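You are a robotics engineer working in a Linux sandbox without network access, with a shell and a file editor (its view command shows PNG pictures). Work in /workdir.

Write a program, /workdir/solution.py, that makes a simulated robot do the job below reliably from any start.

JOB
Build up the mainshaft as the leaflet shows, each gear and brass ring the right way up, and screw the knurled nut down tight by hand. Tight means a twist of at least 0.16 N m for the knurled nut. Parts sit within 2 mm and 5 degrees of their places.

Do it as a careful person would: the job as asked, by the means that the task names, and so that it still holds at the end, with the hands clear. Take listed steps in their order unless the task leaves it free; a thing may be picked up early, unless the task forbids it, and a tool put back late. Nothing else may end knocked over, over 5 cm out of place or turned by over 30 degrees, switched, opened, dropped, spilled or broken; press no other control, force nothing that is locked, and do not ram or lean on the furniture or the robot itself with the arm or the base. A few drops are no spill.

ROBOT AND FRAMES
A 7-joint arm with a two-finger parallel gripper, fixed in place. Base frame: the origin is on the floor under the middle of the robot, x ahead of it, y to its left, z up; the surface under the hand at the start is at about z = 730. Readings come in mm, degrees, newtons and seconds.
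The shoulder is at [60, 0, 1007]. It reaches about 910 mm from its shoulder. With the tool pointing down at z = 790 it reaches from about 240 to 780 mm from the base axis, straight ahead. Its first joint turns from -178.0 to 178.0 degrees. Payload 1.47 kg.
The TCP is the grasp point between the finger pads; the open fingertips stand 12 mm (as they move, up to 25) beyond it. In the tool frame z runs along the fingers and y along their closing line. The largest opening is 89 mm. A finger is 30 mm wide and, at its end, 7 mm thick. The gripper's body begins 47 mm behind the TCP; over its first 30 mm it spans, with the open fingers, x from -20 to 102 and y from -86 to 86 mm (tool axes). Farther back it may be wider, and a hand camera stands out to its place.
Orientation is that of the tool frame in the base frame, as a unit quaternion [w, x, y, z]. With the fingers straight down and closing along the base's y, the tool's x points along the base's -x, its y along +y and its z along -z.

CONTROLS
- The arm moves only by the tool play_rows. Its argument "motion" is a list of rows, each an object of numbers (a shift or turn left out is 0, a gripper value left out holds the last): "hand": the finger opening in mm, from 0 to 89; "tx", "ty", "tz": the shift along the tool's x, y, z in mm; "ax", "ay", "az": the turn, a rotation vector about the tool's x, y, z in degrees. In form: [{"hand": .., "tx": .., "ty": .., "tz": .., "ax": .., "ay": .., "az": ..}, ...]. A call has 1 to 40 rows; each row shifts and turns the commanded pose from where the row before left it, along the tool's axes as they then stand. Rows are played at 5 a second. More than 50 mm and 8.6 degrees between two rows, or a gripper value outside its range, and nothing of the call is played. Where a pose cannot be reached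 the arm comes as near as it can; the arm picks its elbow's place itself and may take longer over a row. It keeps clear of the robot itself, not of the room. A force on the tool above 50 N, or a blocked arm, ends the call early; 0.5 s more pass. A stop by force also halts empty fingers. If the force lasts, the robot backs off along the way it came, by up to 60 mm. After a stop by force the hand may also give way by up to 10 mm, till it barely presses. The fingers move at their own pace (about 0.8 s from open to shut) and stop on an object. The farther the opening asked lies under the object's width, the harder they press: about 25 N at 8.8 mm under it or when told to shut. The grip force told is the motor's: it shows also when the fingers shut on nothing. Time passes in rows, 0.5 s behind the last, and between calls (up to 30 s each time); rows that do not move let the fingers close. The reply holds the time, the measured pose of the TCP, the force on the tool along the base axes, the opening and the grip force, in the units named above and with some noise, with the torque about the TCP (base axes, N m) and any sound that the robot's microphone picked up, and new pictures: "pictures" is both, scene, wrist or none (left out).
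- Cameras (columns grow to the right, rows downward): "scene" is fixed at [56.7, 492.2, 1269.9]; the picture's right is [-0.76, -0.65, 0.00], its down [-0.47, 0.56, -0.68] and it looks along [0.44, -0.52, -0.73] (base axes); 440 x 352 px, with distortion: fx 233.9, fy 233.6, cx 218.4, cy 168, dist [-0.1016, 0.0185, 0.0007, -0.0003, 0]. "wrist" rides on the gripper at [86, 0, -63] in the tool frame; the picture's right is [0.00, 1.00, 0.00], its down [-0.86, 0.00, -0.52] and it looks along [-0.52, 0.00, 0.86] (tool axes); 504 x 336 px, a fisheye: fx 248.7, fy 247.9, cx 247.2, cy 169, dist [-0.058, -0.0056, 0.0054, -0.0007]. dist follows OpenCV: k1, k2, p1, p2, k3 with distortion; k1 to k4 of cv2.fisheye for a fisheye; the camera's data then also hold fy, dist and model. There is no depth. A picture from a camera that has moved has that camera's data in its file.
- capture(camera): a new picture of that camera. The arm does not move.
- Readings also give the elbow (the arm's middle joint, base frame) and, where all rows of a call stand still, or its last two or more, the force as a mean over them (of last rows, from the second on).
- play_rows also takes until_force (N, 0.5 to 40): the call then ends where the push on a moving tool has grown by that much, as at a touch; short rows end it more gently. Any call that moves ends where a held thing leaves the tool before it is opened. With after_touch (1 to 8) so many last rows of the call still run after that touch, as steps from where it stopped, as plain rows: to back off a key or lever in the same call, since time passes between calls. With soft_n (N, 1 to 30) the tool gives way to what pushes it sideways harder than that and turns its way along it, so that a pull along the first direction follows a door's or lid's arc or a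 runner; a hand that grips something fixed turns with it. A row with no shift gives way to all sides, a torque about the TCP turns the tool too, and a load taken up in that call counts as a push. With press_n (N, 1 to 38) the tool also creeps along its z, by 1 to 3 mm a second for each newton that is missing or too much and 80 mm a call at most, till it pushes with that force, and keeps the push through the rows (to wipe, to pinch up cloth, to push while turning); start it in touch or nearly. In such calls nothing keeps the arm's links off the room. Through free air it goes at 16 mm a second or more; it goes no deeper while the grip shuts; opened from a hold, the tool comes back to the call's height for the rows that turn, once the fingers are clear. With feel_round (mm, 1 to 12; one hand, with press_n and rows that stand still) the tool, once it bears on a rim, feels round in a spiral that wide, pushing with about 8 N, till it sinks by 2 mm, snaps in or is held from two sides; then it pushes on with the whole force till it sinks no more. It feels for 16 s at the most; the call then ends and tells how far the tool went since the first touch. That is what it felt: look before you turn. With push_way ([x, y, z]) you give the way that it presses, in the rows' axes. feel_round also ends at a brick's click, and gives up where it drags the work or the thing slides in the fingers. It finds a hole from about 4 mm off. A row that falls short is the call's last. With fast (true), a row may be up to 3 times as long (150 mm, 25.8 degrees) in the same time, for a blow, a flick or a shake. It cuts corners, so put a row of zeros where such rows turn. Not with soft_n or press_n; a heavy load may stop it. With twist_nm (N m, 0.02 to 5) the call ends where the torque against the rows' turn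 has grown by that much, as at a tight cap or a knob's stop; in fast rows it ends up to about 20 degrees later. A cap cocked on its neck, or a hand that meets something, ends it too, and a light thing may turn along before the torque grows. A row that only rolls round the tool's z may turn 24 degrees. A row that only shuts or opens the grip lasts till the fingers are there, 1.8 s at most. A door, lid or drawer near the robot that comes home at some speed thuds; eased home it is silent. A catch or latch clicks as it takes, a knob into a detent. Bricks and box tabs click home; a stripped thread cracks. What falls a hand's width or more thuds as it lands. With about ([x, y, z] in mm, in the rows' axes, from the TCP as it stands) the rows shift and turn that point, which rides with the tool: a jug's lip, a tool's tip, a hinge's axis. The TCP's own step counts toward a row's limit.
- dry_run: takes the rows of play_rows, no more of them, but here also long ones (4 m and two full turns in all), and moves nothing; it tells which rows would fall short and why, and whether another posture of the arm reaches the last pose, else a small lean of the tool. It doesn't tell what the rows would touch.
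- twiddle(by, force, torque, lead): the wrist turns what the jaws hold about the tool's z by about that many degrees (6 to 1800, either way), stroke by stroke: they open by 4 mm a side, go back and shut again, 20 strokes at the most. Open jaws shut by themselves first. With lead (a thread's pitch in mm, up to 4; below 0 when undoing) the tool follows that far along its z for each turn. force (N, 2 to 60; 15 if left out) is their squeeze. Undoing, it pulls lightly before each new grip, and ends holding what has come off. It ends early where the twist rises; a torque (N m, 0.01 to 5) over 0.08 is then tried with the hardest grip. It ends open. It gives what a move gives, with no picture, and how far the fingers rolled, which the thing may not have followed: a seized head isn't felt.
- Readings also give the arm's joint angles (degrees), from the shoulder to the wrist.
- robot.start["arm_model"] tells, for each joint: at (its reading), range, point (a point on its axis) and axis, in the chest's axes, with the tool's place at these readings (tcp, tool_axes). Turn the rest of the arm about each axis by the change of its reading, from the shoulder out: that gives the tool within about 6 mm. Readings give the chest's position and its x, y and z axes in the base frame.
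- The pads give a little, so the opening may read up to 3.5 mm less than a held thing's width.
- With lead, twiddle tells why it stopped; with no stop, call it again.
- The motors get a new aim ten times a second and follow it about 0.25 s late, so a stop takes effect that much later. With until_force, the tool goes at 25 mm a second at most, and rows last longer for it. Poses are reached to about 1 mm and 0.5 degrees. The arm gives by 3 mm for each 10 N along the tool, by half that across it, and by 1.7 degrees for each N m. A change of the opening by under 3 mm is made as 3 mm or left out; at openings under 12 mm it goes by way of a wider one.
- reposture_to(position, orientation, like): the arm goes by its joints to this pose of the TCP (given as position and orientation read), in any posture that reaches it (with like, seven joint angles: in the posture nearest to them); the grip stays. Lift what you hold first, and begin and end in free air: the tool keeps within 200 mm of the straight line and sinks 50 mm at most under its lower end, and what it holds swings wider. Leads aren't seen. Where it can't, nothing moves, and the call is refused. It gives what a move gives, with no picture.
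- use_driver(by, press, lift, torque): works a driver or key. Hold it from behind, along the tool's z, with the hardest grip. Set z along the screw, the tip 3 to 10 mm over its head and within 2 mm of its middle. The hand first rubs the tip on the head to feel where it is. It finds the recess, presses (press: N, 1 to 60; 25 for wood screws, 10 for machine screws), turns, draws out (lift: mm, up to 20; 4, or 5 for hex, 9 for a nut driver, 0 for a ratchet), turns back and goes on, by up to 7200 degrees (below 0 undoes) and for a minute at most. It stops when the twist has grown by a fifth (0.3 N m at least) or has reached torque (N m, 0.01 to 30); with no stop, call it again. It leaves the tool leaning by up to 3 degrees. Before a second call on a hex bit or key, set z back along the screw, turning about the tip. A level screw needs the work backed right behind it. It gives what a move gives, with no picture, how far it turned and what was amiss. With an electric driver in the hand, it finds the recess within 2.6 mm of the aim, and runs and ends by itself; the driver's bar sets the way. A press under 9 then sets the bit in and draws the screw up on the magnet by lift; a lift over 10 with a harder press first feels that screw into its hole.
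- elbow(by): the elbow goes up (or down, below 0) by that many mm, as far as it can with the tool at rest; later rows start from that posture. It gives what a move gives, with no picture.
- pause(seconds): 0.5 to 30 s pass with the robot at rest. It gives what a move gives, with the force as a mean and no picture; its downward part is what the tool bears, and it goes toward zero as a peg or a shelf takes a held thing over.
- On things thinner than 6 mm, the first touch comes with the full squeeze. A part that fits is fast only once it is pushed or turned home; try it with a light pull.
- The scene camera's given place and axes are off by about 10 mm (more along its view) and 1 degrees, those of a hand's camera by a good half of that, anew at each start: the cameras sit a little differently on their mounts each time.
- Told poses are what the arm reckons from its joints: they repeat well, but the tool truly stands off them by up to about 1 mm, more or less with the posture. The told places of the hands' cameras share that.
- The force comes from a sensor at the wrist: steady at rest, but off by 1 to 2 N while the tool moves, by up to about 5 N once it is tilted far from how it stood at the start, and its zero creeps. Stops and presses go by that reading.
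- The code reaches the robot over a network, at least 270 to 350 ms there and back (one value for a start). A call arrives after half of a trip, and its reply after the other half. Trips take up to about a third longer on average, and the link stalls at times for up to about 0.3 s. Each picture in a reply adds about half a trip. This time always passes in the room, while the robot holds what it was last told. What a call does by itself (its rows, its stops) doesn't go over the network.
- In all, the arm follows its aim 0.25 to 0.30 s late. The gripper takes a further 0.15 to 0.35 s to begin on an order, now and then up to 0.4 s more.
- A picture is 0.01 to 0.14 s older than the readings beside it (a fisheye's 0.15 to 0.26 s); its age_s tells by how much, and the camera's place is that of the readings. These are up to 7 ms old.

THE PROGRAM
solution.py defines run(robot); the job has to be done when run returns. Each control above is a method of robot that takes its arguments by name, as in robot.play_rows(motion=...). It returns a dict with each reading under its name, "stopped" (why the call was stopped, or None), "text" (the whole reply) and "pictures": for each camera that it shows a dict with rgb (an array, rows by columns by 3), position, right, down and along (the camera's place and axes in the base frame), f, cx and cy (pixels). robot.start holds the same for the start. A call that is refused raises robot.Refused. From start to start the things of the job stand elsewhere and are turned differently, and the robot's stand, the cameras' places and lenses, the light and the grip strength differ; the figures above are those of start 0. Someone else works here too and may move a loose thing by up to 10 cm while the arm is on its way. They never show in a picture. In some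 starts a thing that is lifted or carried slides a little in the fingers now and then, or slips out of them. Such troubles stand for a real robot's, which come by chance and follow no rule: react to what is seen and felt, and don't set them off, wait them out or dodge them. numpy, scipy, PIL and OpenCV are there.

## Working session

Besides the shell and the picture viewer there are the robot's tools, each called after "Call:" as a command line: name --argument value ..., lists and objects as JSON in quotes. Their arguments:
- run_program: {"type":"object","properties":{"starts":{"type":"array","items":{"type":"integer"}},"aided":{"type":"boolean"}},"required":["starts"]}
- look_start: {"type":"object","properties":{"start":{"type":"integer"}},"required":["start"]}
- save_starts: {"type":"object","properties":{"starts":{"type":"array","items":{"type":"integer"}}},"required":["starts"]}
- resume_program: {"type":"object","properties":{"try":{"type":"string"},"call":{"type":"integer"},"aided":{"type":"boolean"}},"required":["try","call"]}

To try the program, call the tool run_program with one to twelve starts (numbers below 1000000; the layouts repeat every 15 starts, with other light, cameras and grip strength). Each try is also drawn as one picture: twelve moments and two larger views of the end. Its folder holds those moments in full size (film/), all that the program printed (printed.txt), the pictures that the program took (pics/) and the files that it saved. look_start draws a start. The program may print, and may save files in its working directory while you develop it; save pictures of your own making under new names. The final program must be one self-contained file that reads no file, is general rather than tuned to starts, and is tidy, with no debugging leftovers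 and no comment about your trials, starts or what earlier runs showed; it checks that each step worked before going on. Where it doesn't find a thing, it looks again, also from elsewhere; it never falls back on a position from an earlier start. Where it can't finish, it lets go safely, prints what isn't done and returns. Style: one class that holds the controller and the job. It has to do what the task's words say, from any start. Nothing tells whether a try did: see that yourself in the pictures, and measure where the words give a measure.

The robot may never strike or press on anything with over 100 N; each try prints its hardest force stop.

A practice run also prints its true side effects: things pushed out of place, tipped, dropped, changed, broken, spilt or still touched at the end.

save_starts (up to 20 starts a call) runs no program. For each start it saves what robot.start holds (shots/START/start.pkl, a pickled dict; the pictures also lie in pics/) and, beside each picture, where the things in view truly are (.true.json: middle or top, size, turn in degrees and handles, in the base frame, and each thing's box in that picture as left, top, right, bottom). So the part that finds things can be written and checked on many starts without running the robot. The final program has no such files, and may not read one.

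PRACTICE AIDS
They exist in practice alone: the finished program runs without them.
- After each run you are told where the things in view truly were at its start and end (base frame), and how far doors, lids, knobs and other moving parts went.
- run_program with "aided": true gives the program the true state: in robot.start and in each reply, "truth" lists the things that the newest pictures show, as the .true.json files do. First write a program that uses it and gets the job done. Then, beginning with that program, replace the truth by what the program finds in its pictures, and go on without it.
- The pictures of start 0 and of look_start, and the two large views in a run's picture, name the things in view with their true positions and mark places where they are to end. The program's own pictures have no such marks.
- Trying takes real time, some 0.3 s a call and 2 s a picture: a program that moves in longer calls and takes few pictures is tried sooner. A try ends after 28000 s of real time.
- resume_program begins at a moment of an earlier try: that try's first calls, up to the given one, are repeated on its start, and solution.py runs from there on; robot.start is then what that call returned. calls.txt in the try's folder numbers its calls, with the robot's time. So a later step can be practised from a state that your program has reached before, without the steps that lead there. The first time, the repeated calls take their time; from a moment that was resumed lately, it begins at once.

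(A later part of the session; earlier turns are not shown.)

```bash
cd /workdir; cat src/f_job.py
```

```text
# ---------------------------------------------------------------- the job

NUT_PITCH, TIGHT = 1.5, 0.16
ROW = ("tx", "ty", "tz", "ax", "ay", "az")

# The leaflet: the part, its side (1: cone or collar up, -1: down, 0: either), the height of its seat,
# how far above the seat it meets what centres it, and how high on it the fingers end.
LEAFLET = [Record(kind=KINDS[name], side=side, seat=seat, gate=gate, grip=grip,
                  leans=(0,) if name == "nut" else (35, 39) if seat + grip < 835 else (0, 12, 24, 35))
           for name, side, seat, gate, grip in (
    ("sleeve", 0, 774.0, 0, 5.0), ("white gear", 1, 774.0, 19, 1.8), ("ring", 1, 787.5, 5.5, -3.0),
    ("hub", 0, 793.0, 0, 1.8), ("collar", 0, 790.0, 13, 1.5), ("ring", -1, 803.0, 3, 1.2),
    ("sleeve", 0, 803.0, 0, 8.0), ("yellow gear", -1, 803.0, 19, 8.0), ("spacer", 0, 822.0, 0, 1.2),
    ("sleeve", 0, 830.0, 0, 8.0), ("red gear", 1, 830.0, 19, 1.8), ("ring", 1, 843.5, 5.5, -3.0),
    ("hub", 0, 849.0, 0, 1.8), ("collar", 0, 846.0, 13, 1.5), ("ring", -1, 859.0, 3, 1.8),
    ("sleeve", 0, 859.0, 0, 8.0), ("blue gear", -1, 859.0, 19, 8.5), ("bearing", 0, 878.0, 0, 1.8),
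    ("nut", 0, 891.0, 0, 3.5))]


def sits(fit, step):
    """Whether a part's fitted pose is that of its place in the leaflet."""
    upright = fit.axis[2] * step.side if step.side else abs(fit.axis[2])
    return fit.centre[2] - step.kind.height / 2 < step.seat + 2.5 and upright > math.cos(math.radians(9))


class MainshaftBuilder:
    """Finds the parts, threads them on the shaft in the leaflet's order and screws the nut down."""

    def __init__(self, robot):
        self.robot = robot
        self.note(robot.start)
        self.arm = read_arm(robot.start)
        self.mount = self.green = self.plate = self.shaft = self.held = self.anchor = None
        self.boards, self.things, self.posts, self.ruled_out, self.done = [], [], [], [], []
        self.leaflet, self.twist = np.zeros((0, 3)), 0.0
#MOVE
    def outline(self):
        """Balls that outline the hand and what it holds."""
        balls = hand_points(self.opening)
        return balls if self.held is None else np.r_[balls, [(*self.held.centre, self.held.kind.width / 2)]]

    def obstacles(self, skip=None, shaft=True):
        if self.plate is None:
            return [slab([0, 0, TABLE], np.eye(3), [2000, 2000, 190])]
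        solids = [slab(box.centre, box.frame, box.half + [1.5, 1.5, 0]) for box in self.boards + [self.plate]]
        solids += self.posts + [drum(cell * [1, 1, 0] + TABLE * UP, UP, 20, 280) for cell in self.leaflet]
        solids += [drum(thing.centre - thing.axis * (thing.kind.height / 2 + 1), thing.axis,
                        thing.kind.width / 2 + 1.5, thing.kind.height + 2) for thing in self.things if thing is not skip]
        if shaft:
            top = self.stack_top()
            if skip is not None and self.on_shaft(skip.centre):
                top = min(top, skip.centre[2]) - 25
            solids += [drum(self.shaft + TABLE * UP, UP, size, height - TABLE) for size, height in ((9, SHAFT_TOP), (31, top))]
        return solids

    def stack_top(self):
        return max([LEAFLET[0].seat] + [step.seat + step.kind.height for step in self.done])

    def on_shaft(self, point):
        return np.linalg.norm((point - self.shaft)[:2]) < 16 and point[2] > LEAFLET[0].seat

    # ------------------------------------------------------------ looking

    def photo(self):
        """The wrist picture of the last reply, or a new one."""
        if "wrist" not in (self.reply.get("pictures") or {}):
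            self.play([], rest=2, pictures="wrist")
        view = make_view(self.reply["pictures"]["wrist"], self.position, self.frame, self.opening)
        return view if self.mount is None else mounted(view, self.mount)

    def painted(self, view):
        """A view for finding loose parts: what the shaft hides is left out."""
        top = self.stack_top()
        pieces = ([(12, top), (12, SHAFT_TOP + 3)], [(31, PLATE), (31, top)])
        return paint(view, self.green, np.any([cover(view, self.shaft + circles(np.array(piece), 12)[0], 1)
                                               for piece in pieces], 0))

    def look(self, spot, height, opening=89):
        """A picture from as nearly straight above a spot as the arm can manage, or None."""
        inward = unit((SHOULDER - spot) * [1, 1, 0])
        options = [(spot + height * UP + back * height * inward, hand_frame(yaw, lean), -40 * abs(back) - abs(lean + 25) / 5)
                   for back in (0, 0.25, 0.5, -0.25) for lean in (-35, -25, -15) for yaw in range(0, 360, 15)]
        eyes, frames, merit = map(np.array, zip(*options))
        rays = np.einsum("nij,ni->nj", frames, unit(spot - eyes))
        merit -= 100 * (np.abs(np.degrees(np.arctan2(-rays[:, 0], rays[:, 2])) - 26) > 16)
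        pose = self.best_pose(eyes - frames @ CAMERA, frames, merit)
        if pose is None:
            return None
        self.travel(*pose, opening=opening, pictures="wrist")
        return self.photo()

    def find_stand(self):
        """Finds the shaft's blue plate and the two boards, first where the start's pictures suggest."""
        aims = []
        for picture in self.robot.start["pictures"].values():
            view = make_view(picture, self.position, self.frame, self.opening)
            aims += [box.centre for box in find_slabs([paint(view, bench_colour(view))], SHOULDER, 850, "blue",
                                                      PLATE, (8000, 32000), 3.0)]
        aims += [SHOULDER + turn(UP, heading) @ [480, 0, 0] for heading in (0, 50, 100, 150, -50, -100, -150)]
        for aim in aims:
            for _ in range(2):
                aim = np.r_[(SHOULDER + unit((aim - SHOULDER) * [1, 1, 0]) * min(radius(aim), 480))[:2], TABLE]
                frame = hand_frame(bearing(aim) + 180, -25)
                pose = self.best_pose((aim + 490 * UP - frame @ CAMERA)[None], frame[None])
                self.travel(*pose, opening=89)
                self.level_elbow(pose[2])
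                view = self.photo()
                self.green = bench_colour(view)
                paint(view, self.green)
                plates = find_slabs([view], aim, 450, "blue", PLATE, (12000, 26000))
                if not plates:
                    break
                aim = plates[0].centre
                if self.map_bench([view], aim):
                    return view
        raise RuntimeError("the mainshaft's stand and the two boards were not found")

    def map_bench(self, views, centre):
        """Takes the plate, the boards and the leaflet from some views; tells whether they are there."""
        plates = find_slabs(views, centre, 150, "blue", PLATE, (12000, 26000))
        boards = find_slabs(views, centre, 520, "wood", BOARD, (45000, 110000))[:2]
        if not plates or len(boards) < 2:
            return False
        self.plate, self.boards = plates[0], boards
        self.shaft = self.plate.centre * [1, 1, 0]
        covered = find_spots(views, centre, 520, self.shaft)[1]
        self.leaflet = np.unique(np.round(covered / 8), axis=0) * 8
        if len(covered):
            nearest = np.linalg.norm(self.leaflet[:, None] - self.leaflet[None], axis=2)
            self.leaflet = self.leaflet[(nearest < 13).sum(1) >= 8]
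            kept = []
            for cell in sorted(self.leaflet, key=lambda cell: np.linalg.norm(cell[:2] - self.shaft[:2])):
                if all(np.linalg.norm(cell - other) > 36 for other in kept):
                    kept.append(cell)
            self.leaflet = np.array(kept).reshape(-1, 3)
        return True

    def sweep(self, height, offsets):
        """Pictures from above and around each board, with the fingers at changing openings."""
        across = unit((self.boards[1].centre - self.boards[0].centre) * [1, 1, 0])
        middle, views = (self.boards[0].centre + self.boards[1].centre) / 2, []
        away = np.cross(across, UP) * np.sign(np.cross(across, UP) @ (middle - SHOULDER))
        for number, (sideways, back) in enumerate(offsets):
            spot = middle + sideways * across + back * away
            spot += unit((spot - SHOULDER) * [1, 1, 0]) * (np.clip(radius(spot), 330, 720) - radius(spot))
            views.append(self.look(spot, height, (89, 62, 36, 14)[number % 4] if self.mount is None else 89))
        return [view for view in views if view is not None]

    def survey(self):
        """Finds the stand, measures how the wrist camera sits, and lists the parts."""
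        views = [self.find_stand()]
        views += self.sweep(325, [(u, -90) for u in (-360, -140, 140, 360)] + [(u, 130) for u in (360, 140, -140, -360)])
        self.mount = find_mount(views)
        views = [self.painted(mounted(view, self.mount)) for view in views[1:]]
        self.map_bench(views, self.shaft)
        self.take_stock(views, self.shaft, 560)
        gears = [thing for thing in self.things if thing.kind is KINDS["white gear"]]
        self.anchor = max(gears, key=lambda thing: thing.score).centre if gears else self.shaft

    def take_stock(self, views, centre, reach):
        """Replaces the list of loose things within reach of a place by what the views show there."""
        def shown(spot):
            return views_of(views, spot, 3) if np.linalg.norm((spot - centre)[:2]) < reach else []

        spots = [(thing.centre, thing.kind.width / 2) for thing in self.things if thing.score > 0.75]
        known, self.things = len(spots), [thing for thing in self.things if not shown(thing.centre)]
        for number, (spot, size) in enumerate(spots + find_spots(views, centre, reach + 50, self.shaft)[0]):
            taken = any(np.linalg.norm((spot - thing.centre)[:2]) < thing.kind.width / 2 for thing in self.things)
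            if shown(spot) and not taken and np.linalg.norm(self.leaflet - spot, axis=1).min(initial=99) > 30:
                fits = recognise(shown(spot), spot, size, self.boards + [self.plate])
                if fits and fits[0].score > (0.75 if number < known else 0.45):
                    self.things.append(Record(**vars(fits[0]), fits=fits))

    def shaft_views(self, height):
        """Pictures of the shaft at a height, from above and from the side."""
        views = []
        for lean in (0, 35):
            frames = np.array([hand_frame(bearing(self.shaft) + side, lean) for side in (-110, -90, -70, 70, 90, 110)])
            back = (SHAFT_TOP - height) * (0.5 - lean / 200)
            pose = self.best_pose(self.shaft + (SHAFT_TOP + 45) * UP - frames @ [12, 0, 20]
                                  - back * np.cross(frames[:, :, 1], UP), frames)
            if pose is not None and self.travel(*pose, opening=89, pictures="wrist"):
                views.append(paint(self.photo(), self.green))
        if not views:
            raise RuntimeError("the arm could not get to the shaft")
        return views

    def find_shaft(self):
        """Measures where the shaft's end stands."""
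        end, views = self.shaft + (SHAFT_TOP - SHAFT_END.height / 2) * UP, self.shaft_views(SHAFT_TOP)
        shifts = np.mgrid[-9:9.1:1.0, -9:9.1:1.0, 0:1].reshape(3, -1).T
        end += shifts[agreement(SHAFT_END, end, UP, views, shifts).argmax()]
        fit = refine(SHAFT_END, end, UP, views, (1, 1, 0), rounds=9)
        if fit.score < 0.4:
            raise RuntimeError("the shaft's end was not found")
        self.shaft = fit.centre * [1, 1, 0]

    # ------------------------------------------------------------ picking up

    def candidate(self, step, any_side=False):
        """The loose thing that is likeliest to be the step's part."""
        ranked = []
        for thing in self.things:
            score = max([fit.score for fit in thing.fits if fit.kind is step.kind], default=0)
            if score > 0.45 and not any(kind is step.kind and side in (0, 0 if any_side else step.side)
                                        and np.linalg.norm(spot - thing.centre) < 15 for spot, kind, side in self.ruled_out):
                likely = thing.kind is step.kind and score > 0.75
                ranked.append((np.linalg.norm(thing.centre - self.anchor) if likely else 5000 - score, thing))
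        return min(ranked, key=lambda entry: entry[0])[1] if ranked else None

    def plan_grip(self, part, up, leans, corners):
        """The best way to take a part across its rim, with the hand at one of some leans from its axis `up`
        and the fingers ending at one of some heights on it: the pose to hover in, and the opening to come with."""
        kind, lying = part.kind, abs(part.axis[2]) < 0.6
        away, tip = UP if lying else up, fingertip(kind.width)
        wall = (kind.wall[:, 1] * np.sign(part.axis @ up)).max() + kind.height / 2
        options = []
        for lean in leans:
            slope = math.radians(abs(lean))
            for beyond in (4, 8, 11) if lying else (np.interp(abs(lean), (0, 12, 30), (15, 5, 2.5)),):
                for corner in corners:
                    if corner + beyond * math.tan(slope) < wall - 1:
                        crossing = part.centre + up * (corner + beyond * math.tan(slope) - kind.height / 2)
                        for yaw in range(0, 360, 10):
                            frame = frame_about(up) @ hand_frame(yaw, lean)
                            options.append((crossing - frame @ [np.sign(lean) * (15 - beyond / math.cos(slope)), 0, tip], frame,
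                                            -abs(lean - leans[0]) / 3 - 5 * (corner - corners[0]) - 30 * abs(frame[2, 1])))
        if not options:
            return None
        positions, frames, merit = map(np.array, zip(*options))
        solids = self.obstacles(skip=part)
        for opening in (kind.width + 16, kind.width + 7):
            gap = clearance(solids, positions, frames, hand_points(kind.width))
            for lift in (0, 12, 30):
                good = gap > 0.6
                if good.any():
                    gap[good] = np.minimum(gap[good], clearance(solids, positions[good] + lift * away, frames[good], hand_points(opening)))
            good = gap > 0.6
            if good.any():
                room = solve_arm(self.arm, positions[good], frames[good])[1]
                hover = self.best_pose(positions[good] + 45 * away, frames[good],
                                       merit[good] + 4 * np.minimum(gap[good], 1.5) + np.minimum(room - 25, 0) - 500 * (room < 4), 6)
                if hover is not None:
                    return Record(hover=hover, away=away, up=up, opening=opening)
        return None

    def choose_grip(self, part, step):
        """A grip with which a part can go on the shaft; failing that, one with which it can be laid handier."""
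        wanted = part.axis * (step.side or np.sign(part.axis[2] + 1e-9))
        heights = np.array([0, 1.2, 2.4, 4, 6])
        if abs(wanted[2]) < 0.6:
            plans = [(up, (-55, -50, -45, 40), 1.2 + heights) for up in (wanted, -wanted)[:2 - part.kind.sided]]
< truncated lines 255-302 >
...(self.aim, self.frame), (position + 28 * grip.away, frame), 10, 5), 1,
                  grip.opening if abs(grip.opening - self.opening) > 2 else None)
        if not self.move_to(position + 3 * grip.away, 4, until_force=4):
            self.move_to(position, 1, until_force=3)
        if (self.position - position) @ grip.away < 3:
            self.set_hand(part.kind.width - 10)
            if self.gripping(part.kind):
                self.held = Record(kind=part.kind, centre=(part.centre - self.position) @ self.frame * [1, 0, 1],
                                   axis=unit(grip.up @ self.frame * [1, 0, 1]), side=np.sign(part.axis @ grip.up))
                if abs(part.centre[2] - part.kind.height / 2 - BOARD - POST) < 1:
                    self.posts.append(drum(part.centre * [1, 1, 0] + BOARD * UP, UP, part.kind.width / 2 - 3, POST + 3.5))
                self.things = [thing for thing in self.things if thing is not part]
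                if self.on_shaft(part.centre):
                    self.lower(SHAFT_TOP + 40, 4, 25)
                elif not self.shift(12 * grip.away, 4):
                    self.shift(50 * UP, 15, rest=1)
                return self.still_holding()
            self.set_hand(grip.opening)
        self.shift(45 * grip.away, 12)
        return False

    def still_holding(self):
        if self.held is not None and not self.gripping(self.held.kind):
            self.held = None
        return self.held is not None

    def fetch(self, step):
        """Finds the step's part and takes it in the hand, with a grip that suits its seat."""
        searches = 0
        for _ in range(24):
            any_side = searches > 0 and self.candidate(step) is None
            thing = self.candidate(step, any_side)
            if thing is None:
                searches += 1
                if searches > 3:
                    break
                self.search(searches)
                continue
            found = self.approach(step, thing.centre, any_side)
            if found and not self.pick(*found):
                self.look_round(found[0].centre)
            elif found:
                if self.well_held(step):
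                    return
                self.put_down(step)
        raise RuntimeError(f"no {step.kind.name} could be found and picked up")

    def search(self, effort):
        """Looks the whole bench over again, more closely each time."""
        columns = (-360, -140, 140, 360) if effort == 1 else (-500, -330, -160, 0, 160, 330, 500)
        rows = (-90, 130) if effort == 1 else (-130, 30, 190)
        offsets = [(u, v) for number, v in enumerate(rows) for u in columns[::-1 if number % 2 else 1]]
        self.ruled_out = []
        self.take_stock([self.painted(view) for view in self.sweep(325 if effort == 1 else 290, offsets)], self.shaft, 650)

    def lean(self):
        """How far the hand leans when the held part is level."""
        return math.degrees(math.atan2(-self.held.axis[0], -self.held.axis[2]))

    def well_held(self, step):
        return step.side in (0, self.held.side) and step.leans[0] - 2.5 < self.lean() < step.leans[-1] + 2.5

    def put_down(self, step):
        """Lays the held part on a free place of a board: level, or tipped past its edge if it has to turn over."""
        held, solids = self.held, self.obstacles()[len(self.boards):]
        lean = self.lean() if step.side in (0, held.side) else 50
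        spots = np.concatenate([board.centre + board.half[2] * UP + np.mgrid[-80:81:20, -80:81:20, 0:1].reshape(3, -1).T
                                @ board.frame.T for board in self.boards])
        space = np.min([distance(solid, spots + 5 * UP) for solid in solids], 0)
        spots = spots[np.argsort(np.abs([radius(spot) - 470 for spot in spots]) / 10 - np.minimum(space, 80))[:6]]
        upright = abs((hand_frame(0, lean) @ held.axis)[2])
        rest = held.kind.height / 2 * upright + held.kind.width / 2 * math.sqrt(max(1 - upright ** 2, 0))
        frames = np.array([hand_frame(yaw, lean) for yaw in range(0, 360, 20)] * len(spots))
        places = np.repeat(spots, 18, 0) + rest * UP - frames @ held.centre
        gap = clearance(solids, places, frames, hand_points(held.kind.width + 14))
        self.travel(*self.best_pose(places + 40 * UP, frames, np.minimum(gap, 25) + np.minimum(solve_arm(self.arm, places, frames)[1], 25), 5))
        if self.still_holding() and not self.shift(-32 * UP, 4, until_force=4):
            self.shift(-16 * UP, 1, until_force=3)
        centre = self.position + self.frame @ held.centre
        self.set_hand(held.kind.width + 14)
        self.held = None
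        self.shift(60 * UP, 12)
        self.look_round(centre)

    def look_round(self, spot):
        """Takes stock of what lies about a place."""
        view = self.look(np.r_[spot[:2], BOARD], 260)
        if view is not None:
            self.take_stock([self.painted(view)], spot, 220)

    # ------------------------------------------------------------ putting on

    def foot(self):
        """The middle of the held part's underside."""
        return self.position + self.frame @ (self.held.centre - self.held.axis * self.held.kind.height / 2)

    def carry_to_shaft(self, step):
        """Brings the held part level over the shaft's end; tells whether it is there and still well held."""
        sides = np.array([*range(-130, -40, 10), *range(50, 140, 10)])
        for _ in range(3):
            frames = np.array([hand_frame(bearing(self.shaft) + side, self.lean()) for side in sides])
            offset = frames @ (self.held.centre - self.held.axis * self.held.kind.height / 2)
            seated = self.shaft + step.seat * UP - offset
            gap = clearance(self.obstacles(shaft=False), seated, frames, hand_points(self.opening))
            room = solve_arm(self.arm, seated, frames)[1]
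            merit = -np.abs(np.abs(sides) - 90) / 3 - 5 * (sides < 0) + np.minimum(room, 25) - 500 * (gap < 5)
            pose = self.best_pose(self.shaft + (SHAFT_TOP + 45) * UP - offset, frames, merit, 5)
            if pose is None or not self.travel(*pose):
                return False
            self.shift(self.shaft + (SHAFT_TOP + 18) * UP - self.foot(), 10, rest=2, pictures="wrist")
            lean = self.lean()
            if not self.still_holding() or not self.follow_slide() or not self.well_held(step):
                return False
            if lean == self.lean():
                break
        return True

    def follow_slide(self):
        """Looks how far the held part has slid or turned in the fingers; tells whether it could be made out."""
        held, views = self.held, [paint(self.photo(), self.green)]
        centre, up = self.position + self.frame @ held.centre, self.frame @ held.axis
        drops, turns = np.mgrid[-2:12.1:1, -30:31:6].reshape(2, -1)
        scores = agreement(held.kind, centre, up * held.side, views, np.outer(-drops, up),
                           np.outer(np.radians(turns), self.frame[:, 1]))
        best = (scores - np.abs(drops) / 200 - np.abs(turns) / 300).argmax()
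        fit = refine(held.kind, centre - drops[best] * up, turn(self.frame[:, 1], turns[best]) @ up * held.side,
                     views, (1, 1, 3))
        across = np.cross(centre - views[0].eye, self.frame[:, 1])
        slide, axis = (fit.centre - centre) @ across / (up @ across), unit(fit.axis @ self.frame * [1, 0, 1]) * held.side
        if fit.score > 0.5 and abs(slide) > 1.5:
            held.centre = held.centre + slide * held.axis
        if fit.score > 0.5 and axis @ held.axis < math.cos(math.radians(7)):
            held.axis = axis
        return fit.score > 0.5

    def lower(self, height, step, force, over=None):
        """Takes the held part's underside to a height, straight or to a given line; tells whether it met something."""
        line = self.position if over is None else over
        return bool(self.move_to(np.r_[line[:2], self.position[2] + height - self.foot()[2]], step, until_force=force))

    def feel_for_middle(self):
        """Where the tool has the held part's wide bore centred, from touching the shaft on its four sides."""
        slack, middle = self.held.kind.bore - SHAFT_RADIUS, self.position
        across = unit(self.frame[:, 1] * [1, 1, 0])
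        for way in (np.cross(across, UP), across):
            ends = []
            for side in (way, -way):
                if not self.move_to(middle + (slack - 2.5) * side, 4, until_force=4):
                    self.move_to(middle + (slack + 5) * side, 0.7, until_force=3)
                ends.append(self.position)
            middle = middle + ((ends[0] + ends[1]) / 2 - middle) @ way * way
            self.move_to(middle, 4)
        self.shaft = self.shaft + 0.4 * np.clip(self.foot() + middle - self.position - self.shaft, -1.5, 1.5) * [1, 1, 0]
        return middle

    def feel_in(self, width, force=8):
        """Feels round with the held part for the way on down."""
        self.play([], rest=3, press_n=force, feel_round=width, push_way=(self.frame.T @ -UP).tolist())

    def seat(self, step):
        """Threads the held part on the shaft and lowers it to its seat; tells whether it got there."""
        clear = min(SHOULDER_TOP - 6, max(SHOULDER_TOP - step.kind.height, step.seat + step.gate + 3))
        over = self.position + self.shaft - self.foot()
        self.lower(SHAFT_TOP + 4, 4, 6, over)
        for _ in range(3):
            if not self.still_holding() or not self.lower(clear, 1.5, 6) or not self.still_holding():
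                break
            self.feel_in(4)
        over = None
        for attempt in range(4):
            if not self.still_holding():
                return False
            if step.gate:
                self.lower(clear, 5, 15)
                over = self.feel_for_middle()
                self.lower(step.seat + step.gate + 6, 5, 6, over)
            self.lower(min(step.seat + step.gate + 3, self.foot()[2] - 1), 5, 6, over)
            for force in (5, 7):
                self.lower(step.seat - 3, 1, force, over)
                if not self.still_holding() or self.foot()[2] < step.seat + 2:
                    return self.still_holding()
            if self.shows_seated(step):
                return True
            if attempt or not step.gate:
                self.feel_in(2)
                if self.foot()[2] < step.seat + 2:
                    return self.still_holding()
        return False

    def shows_seated(self, step):
        """Whether a picture from here shows the step's part level on its seat."""
        view, kind, axis = self.photo(), step.kind, UP * (step.side or 1)
        bare = np.array([(SHAFT_RADIUS, min(step.seat + kind.height + 6, SHAFT_TOP)), (SHAFT_RADIUS, SHAFT_TOP)])
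        views = [paint(view, self.green, cover(view, self.shaft + circles(bare, 12)[0], 1))]
        centre, shifts = self.shaft + (step.seat + kind.height / 2) * UP, np.arange(-1, 25)[:, None] * UP
        fit = refine(kind, centre + shifts[agreement(kind, centre, axis, views, shifts).argmax()], axis, views, (0.4, 1, 3))
        return fit.score > 0.65 and sits(fit, step)

    def start_nut(self, step):
        """Sets the nut on the thread and turns it till a light pull no longer lifts it."""
        for _ in range(4):
            self.roll(min(-45 - self.reply["joint angles"][6], 0))
            if self.still_holding() and not self.lower(SHAFT_TOP + 4, 4, 5, self.position + self.shaft - self.foot()):
                self.lower(step.seat, 0.8, 3)
            if not self.still_holding():
                break
            self.feel_in(4, 6)
            middle = self.position
            self.roll(200, press_n=4)
            if self.shift(5 * UP, 0.8, until_force=4) and self.still_holding():
                self.set_hand(step.kind.width + 12)
                self.move_to(middle - 200 / 360 * NUT_PITCH * UP, 2)
                return True
        return False

    def try_twist(self, step):
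        """Twists the nut on with the hardest grip, and returns the twist that it bears."""
        self.roll(min(120 - self.reply["joint angles"][6], 0))
        zero, twists = self.reply["moment"][2], []
        self.set_hand(step.kind.width - 15)
        for _ in range(6):
            self.roll(4)
            twists.append(self.reply["moment"][2] - zero)
        self.set_hand(step.kind.width + 16)
        return float(np.mean(sorted(twists)[-3:]))

    def screw_down(self, step):
        """Runs the nut down its thread and tightens it; tells whether it was started."""
        if not self.start_nut(step):
            return False
        for _ in range(8):
            turns = np.clip((self.foot()[2] - step.seat) / NUT_PITCH + 0.3, 0.5, 5)
            stopped = self.note(self.robot.twiddle(by=360 * turns, force=20, torque=TIGHT + 0.04, lead=NUT_PITCH))
            if stopped or self.foot()[2] < step.seat + 2:
                self.twist = self.try_twist(step)
                if self.twist > TIGHT + 0.02:
                    break
        return True

    def put_on(self, step):
        """Takes the held part to its seat, and takes it off again if it hangs there; tells whether it sits."""
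        for _ in range(3):
            placed = self.carry_to_shaft(step) and (self.screw_down if step is LEAFLET[-1] else self.seat)(step)
            if not placed and self.still_holding():
                if self.on_shaft(self.foot()):
                    self.lower(SHAFT_TOP + 40, 5, 25)
                if self.still_holding():
                    self.put_down(step)
                    return False
            where = self.position
            self.set_hand(step.kind.width + 14)
            self.held = None
            self.shift(40 * UP, 10, rest=2, pictures="wrist")
            seated = placed and self.shows_seated(step)
            self.rise()
            if seated:
                return True
            if np.linalg.norm((where - self.shaft)[:2]) < 70:
                fit = threaded(step.kind, self.shaft_views(step.seat), self.shaft, step.seat)
                if fit.score > 0.7 and sits(fit, step) or placed and (fit.score < 0.7 or step is LEAFLET[-1]):
                    return True
                grip = self.choose_grip(fit, step) if fit.score > 0.7 else None
                if grip is not None and self.travel(*grip.hover, opening=grip.opening) and self.pick(fit, grip):
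                    if self.well_held(step):
                        continue
                    self.put_down(step)
                    return False
            self.look_round(where)
            return False
        self.put_down(step)
        return False

    def build(self):
        self.survey()
        self.find_shaft()
        for step in LEAFLET:
            for _ in range(6):
                self.fetch(step)
                if self.put_on(step):
                    break
            else:
                raise RuntimeError(f"the {step.kind.name} could not be seated")
            self.done.append(step)
```

```bash
cd /workdir; sed -n 252,305p src/f_job.py; cat src/e_move.py
```

```text
        heights = np.array([0, 1.2, 2.4, 4, 6])
        if abs(wanted[2]) < 0.6:
            plans = [(up, (-55, -50, -45, 40), 1.2 + heights) for up in (wanted, -wanted)[:2 - part.kind.sided]]
        elif wanted[2] < 0:
            plans = [(-wanted, (-58, -54, -50), 0.8 + heights)]
        else:
            plans = [(wanted, step.leans, step.grip + heights), (wanted, (0, 15, -15, 30, -30, -45), 1.2 + heights)]
        return next(filter(None, (self.plan_grip(part, *plan) for plan in plans)), None)

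    def approach(self, step, spot, any_side):
        """Looks closely at a thing and, if it is the step's part, hovers over it. Returns the part and its grip."""
        top = self.look(spot, 155)
        if top is None:
            self.ruled_out.append((spot, step.kind, 0))
            return None
        views = [self.painted(top)]
        for board in self.boards:
            realign(board, top)
        self.take_stock(views, spot, 105)
        near = [thing for thing in self.things if np.linalg.norm(thing.centre - spot) < 14]
        if not near or near[0].kind is not step.kind or near[0].score < 0.75:
            self.ruled_out += [(thing.centre, step.kind, 0) for thing in near]
            return None
        part = near[0]
        if step.side and abs(part.axis[2]) > 0.6:
            part.axis = part.axis * np.sign(part.axis[2]) * step.side
        for _ in range(4):
            grip = self.choose_grip(part, step)
            if grip is None:
                break
            if len(views) > 1 and np.linalg.norm(grip.hover[0] - self.position) < 25 and grip.hover[1][:, 2] @ self.frame[:, 2] > 0.96:
                return part, grip
            self.travel(*grip.hover, opening=grip.opening, pictures="wrist")
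            views.append(paint(self.photo(), self.green))
            fit = settle(part, views, self.boards + [self.plate])
            if refine(fit.kind, fit.centre, fit.axis, views[-1:], (0.7, 0.7, 0), rounds=3).score < 0.6:
                return None
            part.centre, part.axis = fit.centre, fit.axis
            if step.side * part.axis[2] < -0.6 and not any_side:
                self.ruled_out.append((part.centre, step.kind, step.side))
                return None
        self.ruled_out.append((part.centre, step.kind, 0))
        return None

    def gripping(self, kind):
        return -3.6 < self.opening - kind.width < 1.6

    def pick(self, part, grip):
        """Goes down round a part, grips it and lifts it; tells whether the hand has it."""
        position, frame = grip.hover[0] - 45 * grip.away, grip.hover[1]
        self.play(straight((self.aim, self.frame), (position + 28 * grip.away, frame), 10, 5), 1,
                  grip.opening if abs(grip.opening - self.opening) > 2 else None)
        if not self.move_to(position + 3 * grip.away, 4, until_force=4):
            self.move_to(position, 1, until_force=3)

    # ------------------------------------------------------------ moving

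    def note(self, reply):
        """Takes over the readings of a reply; returns why the call was stopped, or None."""
        w, x, y, z = reply["orientation"]
        self.reply = reply
        self.position = np.array(reply["position"], float)
        self.frame = Rotation.from_quat([x, y, z, w]).as_matrix()
        self.opening = reply["grip_width"]
        self.aim, self.aim_readings = self.position, 1
        return reply.get("stopped")

    def play(self, poses, rest=0, opening=None, pictures="none", **options):
        """Goes through tool poses and rests for some rows; returns why it was stopped, or None.
        The tool scatters about the commanded place, so that place is kept as a running mean."""
        rows, position, frame, readings = [], self.aim, self.frame, self.aim_readings
        for next_position, next_frame in poses:
            twist = Rotation.from_matrix(frame.T @ next_frame).as_rotvec(degrees=True)
            rows.append(dict(zip(ROW, np.r_[frame.T @ (next_position - position), twist].tolist())))
            position, frame = next_position, next_frame
        rows += [{"tx": 0.0} for _ in range(rest)]
        if opening is not None:
            rows[len(poses) > 3]["hand"] = float(opening)
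        for first in range(0, len(rows), 40):
            shown = pictures if first + 40 >= len(rows) else "none"
            if self.note(self.robot.play_rows(motion=rows[first:first + 40], pictures=shown, **options)):
                return self.reply["stopped"]
        if "press_n" not in options and np.linalg.norm(self.position - position) < 2:
            self.aim_readings = min(readings + bool(poses), 4)
            self.aim = position + (self.position - position) * bool(poses) / self.aim_readings
        return None

    def move_to(self, position, step=20.0, **options):
        """Moves the tool in a straight line, without turning it."""
        return self.play(straight((self.aim, self.frame), (position, self.frame), step), **options)

    def shift(self, way, step=20.0, **options):
        return self.move_to(self.position + way, step, **options)

    def roll(self, degrees, **options):
        """Turns the tool about its own axis."""
        angles = np.linspace(0, degrees, int(abs(degrees) / 8) + 2)[1:]
        return self.play([(self.aim, self.frame @ turn(UP, angle)) for angle in angles], 2, **options)

    def rise(self):
        """Goes straight up till the hand is above the shaft."""
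        self.shift(max(SHAFT_TOP + 60 - self.position[2], 5) * UP, 20)

    def set_hand(self, opening, **options):
        self.play([], rest=2, opening=opening, **options)

    def swing(self, start, end, first, last):
        """Poses on the way between two postures on which all joints turn evenly."""
        (first,), first_room = solve_arm(self.arm, start[0][None], start[1][None], first)
        (last,), last_room = solve_arm(self.arm, end[0][None], end[1][None], last)
        joints = np.linspace(first, last, 200)
        positions, frames = arm_pose(self.arm, joints)[:2]
        turns = Rotation.from_matrix(frames[1:] @ frames[:-1].transpose(0, 2, 1)).magnitude()
        effort = np.maximum(np.linalg.norm(np.diff(positions, axis=0), axis=1) / 38, np.degrees(turns) / 7)
        marks = np.flatnonzero(np.diff(np.floor(np.cumsum(effort)))) + 1
        return [(positions[k], frames[k]) for k in marks] + [end], joints[np.r_[marks, 199]], min(first_room, last_room) > -60

    def route(self, position, frame, joints):
        """The lowest way to a pose that keeps the hand, what it holds and the forearm off all things."""
        now, balls, solids = np.array(self.reply["joint angles"], float), self.outline(), self.obstacles()
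        best = None
        for height in (0, 840, 880, 920, 960, 1000, 1050, 1100):
            start = np.r_[self.position[:2], max(self.position[2], height)], self.frame
            end = np.r_[position[:2], max(position[2], height)], frame
            middle, postures, reached = self.swing(start, end, now, joints)
            points = arm_points(self.arm, postures)
            gap = min(clearance(solids, *map(np.array, zip(*middle)), balls).min(),
                      min([distance(solid, points).min() - 60 for solid in solids], default=99))
            if best is None or reached and gap > best[0]:
                up = straight((self.position, self.frame), start, 35) if height > self.position[2] else []
                best = gap, up + middle + (straight(end, (position, frame), 25) if height > position[2] else [])
            if reached and gap > 14:
                break
        return best[1]

    def level_elbow(self, joints):
        """Brings the elbow back up to a planned posture at this pose, where it has wandered off."""
        if abs(self.reply["joint angles"][2]) > 30:
            self.note(self.robot.reposture_to(position=self.reply["position"], orientation=self.reply["orientation"],
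                                              like=joints.tolist()))

    def travel(self, position, frame, joints, opening=None, **options):
        """Goes through free air to a pose, changing the opening on the way; tells whether it got there."""
        for _ in range(3):
            poses = self.route(position, frame, joints)
            if opening is None or abs(opening - self.opening) < 2:
                stopped = self.play(poses, 2, **options)
            else:
                stopped = self.play(poses, max(3, 10 - len(poses)), opening, **options)
            if self.held is not None and not self.still_holding():
                break
            twist = Rotation.from_matrix(frame @ self.frame.T).magnitude()
            if not stopped and np.linalg.norm(position - self.position) < 4 and twist < math.radians(2.5):
                return True
            self.rise()
        return False

    def best_pose(self, positions, frames, merit=0.0, least_gap=15.0):
        """Of some tool poses, the one that is clear of all things, easy for the arm and near at hand."""
        joints, room = solve_arm(self.arm, positions, frames)
        solids, points = self.obstacles(), arm_points(self.arm, joints)
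        gap = np.min([clearance(solids, positions, frames, self.outline())]
                     + [distance(solid, points).min(1) - 60 for solid in solids], 0)
        effort = np.abs(joints - self.reply["joint angles"]).max(1)
        score = np.where((room > 4) & (gap > least_gap), merit + np.minimum(room, 25) - effort / 20, -np.inf)
        k = score.argmax()
        return (positions[k], frames[k], joints[k]) if np.isfinite(score[k]) else None
```

```bash
cd /workdir; cat src/a_head.py src/b_arm.py src/c_cam.py
```

```text
import math
from types import SimpleNamespace as Record

import cv2
import numpy as np
from scipy import ndimage
from scipy.optimize import least_squares
from scipy.spatial.transform import Rotation

UP = np.array([0.0, 0.0, 1.0])
SHOULDER = np.array([60.0, 0.0, 1007.0])
TABLE = 730.0
BOARD, PLATE, POST = 739.0, 742.0, 8.0
SHAFT_TOP, SHOULDER_TOP, SHAFT_RADIUS = 901.0, 888.0, 8.6
CAMERA = np.array([86.0, 0.0, -63.0])


def unit(v):
    v = np.asarray(v, float)
    return v / (np.linalg.norm(v, axis=-1, keepdims=True) + 1e-12)


def turn(axis, degrees):
    return Rotation.from_rotvec(unit(axis) * math.radians(degrees)).as_matrix()


def frame_about(axis):
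    """A frame whose third column is `axis`."""
    first = unit(np.cross([0, 1, 0] if abs(axis[1]) < 0.9 else [1, 0, 0], axis))
    return np.stack([first, np.cross(axis, first), axis], 1)


def hand_frame(yaw, lean):
    """Tool axes with the camera looking towards `yaw` and the fingers leaning that way."""
    return turn(UP, yaw) @ turn([0, 1, 0], -lean) @ np.diag([-1.0, 1.0, -1.0])


def bearing(p):
    return math.degrees(math.atan2(p[1] - SHOULDER[1], p[0] - SHOULDER[0]))


def radius(p):
    return math.hypot(p[0] - SHOULDER[0], p[1] - SHOULDER[1])


def project(view, points):
    """Pixels of base-frame points in a picture."""
    c = (points - view.eye) @ view.axes.T
    k = view.dist
    if view.fisheye:
        r = np.hypot(c[..., 0], c[..., 1]) + 1e-9
        t = np.arctan2(r, c[..., 2])
        s = t * t
        gain = t * (1 + s * (k[0] + s * (k[1] + s * (k[2] + s * k[3])))) / r
        x, y = c[..., 0] * gain, c[..., 1] * gain
    else:
        depth = np.maximum(c[..., 2], 1e-3)
        a, b = c[..., 0] / depth, c[..., 1] / depth
        s = np.minimum(a * a + b * b, 4.0)
        gain = 1 + s * (k[0] + s * (k[1] + s * k[4]))
        x = a * gain + 2 * k[2] * a * b + k[3] * (s + 2 * a * a)
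        y = b * gain + k[2] * (s + 2 * b * b) + 2 * k[3] * a * b
    return np.stack([x, y], -1) * view.focal + view.middle


# ---------------------------------------------------------------- the arm and the hand

def read_arm(start):
    """The arm's joints and tool in the base frame."""
    model, chest = start["arm_model"], np.array(start["chest position"])
    return Record(at=np.array(model["at"]), limits=np.array(model["range"]),
                  points=model["point"] + chest, axes=unit(model["axis"]), tcp=model["tcp"] + chest,
                  tool=Rotation.from_matrix(np.transpose(model["tool_axes"])).as_matrix())


def arm_pose(arm, joints):
    """Tool positions, tool axes, joint places and joint axes for rows of joint angles."""
    frame, shift = np.tile(np.eye(3), (len(joints), 1, 1)), np.zeros((len(joints), 3))
    places, axes = [], []
    for point, axis, angle in zip(arm.points, arm.axes, np.radians(joints - arm.at).T):
        places.append(frame @ point + shift)
        axes.append(frame @ axis)
        frame = frame @ Rotation.from_rotvec(np.outer(angle, axis)).as_matrix()
        shift = places[-1] - frame @ point
    return frame @ arm.tcp + shift, frame @ arm.tool, np.stack(places, 1), np.stack(axes, 1)


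def solve_arm(arm, positions, frames, seed=None):
    """Elbow-up joint angles for tool poses, and each posture's room (degrees) to limits and singularities."""
    joints = np.tile([0.0, 0, 0, 100, 0, 70, 0] if seed is None else seed, (len(positions), 1))
    if seed is None:
        joints[:, 0] = np.degrees(np.arctan2(positions[:, 1], positions[:, 0] - SHOULDER[0]))
        joints[:, 6] = joints[:, 0] - 180 - np.degrees(np.arctan2(-frames[:, 0, 1], frames[:, 1, 1]))
    for _ in range(20):
        p, R, places, axes = arm_pose(arm, joints)
        twist = Rotation.from_matrix(frames @ R.transpose(0, 2, 1)).as_rotvec()
        error = np.c_[(positions - p) / 300, twist]
        J = np.concatenate([np.cross(axes, p[:, None] - places) / 300, axes], 2)
        J[:, 2] = 0
        step = (J @ np.linalg.solve(J.transpose(0, 2, 1) @ J + 2e-3 * np.eye(6), error[..., None]))[..., 0]
        joints += np.degrees(step / np.maximum(1, np.abs(step).max(1, keepdims=True) / 0.4))
    if seed is None:
        joints[:, 6] = (joints[:, 6] + 180) % 360 - 180
    room = np.minimum(joints - arm.limits[:, 0], arm.limits[:, 1] - joints).min(1)
    room = np.min([room, joints[:, 3] - 30, joints[:, 5] - 10, 125 - np.abs(joints[:, 4])], 0)
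    return joints, np.where(np.linalg.norm(error, axis=1) < 2e-3, room, -90.0)


def fingertip(opening):
    """How far the fingertips stand beyond the TCP: the fingers swing on 55 mm links."""
    return math.sqrt(55 ** 2 - (opening / 2 - 9) ** 2) - 30.04


def hand_points(opening):
    """Balls (x, y, z, radius in the tool frame) that outline the hand and the wrist."""
    tip, half = fingertip(opening), opening / 2
    finger = [(x, half + y, tip + z, pad) for x in np.linspace(-15, 15, 6)
              for y, z, pad in ((0, 0, 0), (7, 0, 0), (14, -9, 0.5), (0, -12, 0), (14, -22, 1))]
    finger += [(x, half + y, tip + z, 9) for x in (-9, 9) for y, z in ((20, -42), (30, -60))]
    body = [(x, y, z, 15) for x, z in ((-12, -62), (10, -62), (-42, -97), (20, -100)) for y in (10, 30, 50)]
    camera = [(x, y, z, 15) for x, z in ((35, -72), (60, -72), (86, -71), (95, -92)) for y in (0, 18)]
    side = np.array(finger + body + camera)
    return np.r_[side, side * [1, -1, 1, 1], [(0, 0, -z, 55) for z in (150, 190, 230, 270)]]


def arm_points(arm, joints):
    """Balls that outline the forearm."""
    places = arm_pose(arm, joints)[2]
    return np.stack([places[:, 5] + share * (places[:, 3] - places[:, 5]) for share in (0, 0.2, 0.4)], 1)


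def drum(foot, axis, size, height):
    """A cylinder that stands on `foot`, as an obstacle."""
    return Record(centre=foot + axis * height / 2, frame=frame_about(axis),
                  half=np.array([size, size, height / 2]), round=True)


def slab(centre, frame, half):
    """A box, as an obstacle."""
    return Record(centre=np.asarray(centre, float), frame=frame, half=np.asarray(half, float), round=False)


def distance(solid, points):
    """Signed distance of points from an obstacle."""
    local = np.abs((points - solid.centre) @ solid.frame)
    if solid.round:
        over = np.stack([np.hypot(local[..., 0], local[..., 1]), local[..., 2]], -1) - solid.half[1:]
    else:
        over = local - solid.half
    return np.linalg.norm(np.maximum(over, 0), axis=-1) + np.minimum(over.max(-1), 0)


def clearance(solids, positions, frames, balls):
    """For each tool pose, the least gap between the balls and the table or the obstacles."""
    points = positions[:, None] + balls[:, :3] @ frames.transpose(0, 2, 1)
    gap = points[..., 2] - TABLE
    low, high = points.min((0, 1)), points.max((0, 1))
    for solid in solids:
        if np.linalg.norm(solid.centre - np.clip(solid.centre, low, high)) < np.linalg.norm(solid.half) + 90:
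            gap = np.minimum(gap, distance(solid, points))
    return (gap - balls[:, 3]).min(1)


def straight(start, end, step, degrees=8.0):
    """Poses on the straight way between two poses, the last one included."""
    twist = Rotation.from_matrix(end[1] @ start[1].T).as_rotvec()
    count = max(np.linalg.norm(end[0] - start[0]) / step, math.degrees(np.linalg.norm(twist)) / degrees)
    shares = np.linspace(0, 1, int(count) + 2)[1:]
    return [(start[0] + s * (end[0] - start[0]), Rotation.from_rotvec(s * twist).as_matrix() @ start[1])
            for s in shares]


# ---------------------------------------------------------------- pictures

def sample(image, pixels):
    """Bilinear samples of an image at an array of pixels of any shape."""
    flat = pixels.reshape(-1, 2).astype(np.float32)
    grid = np.concatenate([flat, np.zeros((-len(flat) % 1024, 2), np.float32)]).reshape(-1, 1024, 2)
    values = cv2.remap(image, grid, None, cv2.INTER_LINEAR)
    return values.reshape(-1, *image.shape[2:])[:len(flat)].reshape(pixels.shape[:-1] + image.shape[2:])


def make_view(picture, position, frame, opening):
    """A picture with its camera as told, and its edges as a field of doubled directions."""
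    rgb = cv2.GaussianBlur(picture["rgb"].astype(np.float32), (0, 0), 0.7)
    dx, dy = (cv2.Sobel(np.log(rgb + 25), cv2.CV_32F, *order) / 8 for order in ((1, 0), (0, 1)))
    size = np.sqrt((dx * dx + dy * dy).sum(2, keepdims=True)) + 1e-6
    edges = np.dstack([(dx * dx - dy * dy).sum(2), 2 * (dx * dy).sum(2)]) / size / (size + 0.15)
    eye, axes = np.array(picture["position"], float), unit([picture[k] for k in ("right", "down", "along")])
    return Record(rgb=rgb, edges=edges, eye=eye, axes=axes, told=(frame.T @ (eye - position), axes @ frame),
                  focal=np.array([picture["f"], picture["fy"]]), middle=np.array([picture["cx"], picture["cy"]]),
                  dist=picture["dist"], fisheye=picture["model"] == "fisheye",
                  position=position, frame=frame, opening=opening)


def mounted(view, mount):
    """Puts a wrist picture's camera where its mount (place and axes in the tool frame) has it."""
    view.eye, view.axes = view.position + view.frame @ mount[0], mount[1] @ view.frame.T
    return view


def finger_edges(view):
    """Points on the fingers' outlines, their pixels, and the outward directions in the picture."""
    lines = (((12, 0, 0.9), (-12, 0, 0.9), (0, 0, 1), 10), ((-15, 0, -4), (-15, 0, -26), (-1, -1, 0), 10),
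             ((15.15, 6.9, -2), (15.15, 6.9, -10), (0, 1, 0), 6), ((15.15, 3, 0), (15.15, 5.5, 0), (1, 0, 1), 3),
             ((7.1, 12, -9), (7.1, 13, -9), (1, 0, 1), 2), ((7.1, 13.9, -11), (7.1, 13.9, -17), (0, 1, 0), 4))
    origin = [0.5, view.opening / 2, fingertip(view.opening) - 2.6]
    table = np.concatenate([np.stack([np.linspace(a, b, n) + origin,
                                      np.tile(unit(np.subtract(b, a)), (n, 1)), np.tile(unit(out), (n, 1))], 1)
                            for a, b, out, n in lines])
    points, along, out = (np.r_[table, table * [1, -1, 1]] @ view.frame.T).transpose(1, 0, 2)
    points = points + view.position
    pixels = project(view, points)
    normals = unit(project(view, points + 0.3 * along) - pixels)[:, ::-1] * [1, -1]
    sides = np.sign(((project(view, points + 0.3 * out) - pixels) * normals).sum(1, keepdims=True))
    return points, pixels, normals * sides


def find_mount(views):
    """The wrist camera's true mount, from the outlines of the dark fingers at several openings."""
    place = np.mean([view.told[0] for view in views], 0)
    axes = Rotation.from_matrix([view.told[1] for view in views]).mean().as_matrix()
    greys = [view.rgb.mean(2) for view in views]

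    def mount(change):
        return place + change[:3], axes @ turn(change[3:], np.linalg.norm(change[3:]))

    shifts, contrast = np.mgrid[-19.5:20:1.5, -19.5:20:1.5, -19.5:20:1.5].reshape(3, -1).T, 0
    for view, grey in zip(views, greys):
        points, _, normals = finger_edges(mounted(view, (place, axes)))
        pixels = project(view, points - (shifts @ view.frame.T)[:, None])
        outside, inside = sample(grey, pixels + 2 * normals), sample(grey, pixels - 2 * normals)
        contrast = contrast + np.clip((outside - inside) / (outside + inside + 20), -0.4, 0.4).mean(1)
    change = np.r_[shifts[contrast.argmax()], 0, 0, 0]
    for reach in (4, 3, 2, 1.5):
        steps, found = np.arange(-reach - 0.5, reach + 0.51, 0.5), []
        for view, grey in zip(views, greys):
            points, pixels, normals = finger_edges(mounted(view, mount(change)))
            line = sample(grey, pixels[:, None] + normals[:, None] * steps[:, None])
            rise = np.where(line[:, :-2] < 0.5 * line[:, 2:] + 60, line[:, 2:] - line[:, :-2], 0)
            peak = np.clip((rise * np.exp(-0.5 * (steps[1:-1] / reach) ** 2)).argmax(1), 1, rise.shape[1] - 2)
            a, b, c = (rise[np.arange(len(rise)), peak + k] for k in (-1, 0, 1))
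            off = steps[peak + 1] + 0.5 * np.clip(0.5 * (a - c) / np.minimum(a - 2 * b + c, -1e-3), -1, 1)
            found.append((points, pixels + normals * off[:, None], normals * np.clip((b - 8) / 15, 0, 1)[:, None]))

        def misfit(trial):
            return np.concatenate([((project(mounted(view, mount(trial)), points) - pixels) * normals).sum(1)
                                   for view, (points, pixels, normals) in zip(views, found)] + [trial[3:] * 0.2])

        change = least_squares(misfit, change, loss="cauchy", f_scale=0.3).x
    return mount(change)


def cover(view, points, margin):
    """Mask of the picture's part that is hidden by the hull of some points."""
    mask, ahead = np.zeros(view.rgb.shape[:2], np.uint8), points[(points - view.eye) @ view.axes[2] > 0]
    if len(ahead):
        hull = cv2.convexHull(np.clip(project(view, ahead), -2000, 2000).astype(np.int32))
        cv2.polylines(cv2.fillConvexPoly(mask, hull, 1), [hull], True, 1, 2 * margin)
    return mask > 0


def open_sight(view):
    """Mask of what a picture shows of the room: not the fingers, nor the fisheye's black corners."""
    rows, columns = np.indices(view.rgb.shape[:2])
    mask = (np.minimum(rows, rows[::-1]) > 1) & (np.minimum(columns, columns[:, ::-1]) > 1)
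    if view.fisheye:
        mask &= np.hypot(columns - view.middle[0], rows - view.middle[1]) < 0.97 * view.focal[0]
        finger = [(x, y, z) for x in (-15, 15) for y, z in ((0, 1), (7, 1), (0, -45), (7, -45))]
        finger += [(x, 14, z) for x in (-7, 7) for z in (-9, -45)]
        link = [(x, y, z) for x in (-15, 15) for y, z in ((0, -30), (16, -27), (0, -65), (45, -58))]
        for piece in (finger, link):
            for side in (-1, 1):
                local = (np.array(piece) + [0, view.opening / 2, fingertip(view.opening)]) * [1, side, 1]
                mask &= ~cover(view, view.position + local @ view.frame.T, 3)
    return mask
```

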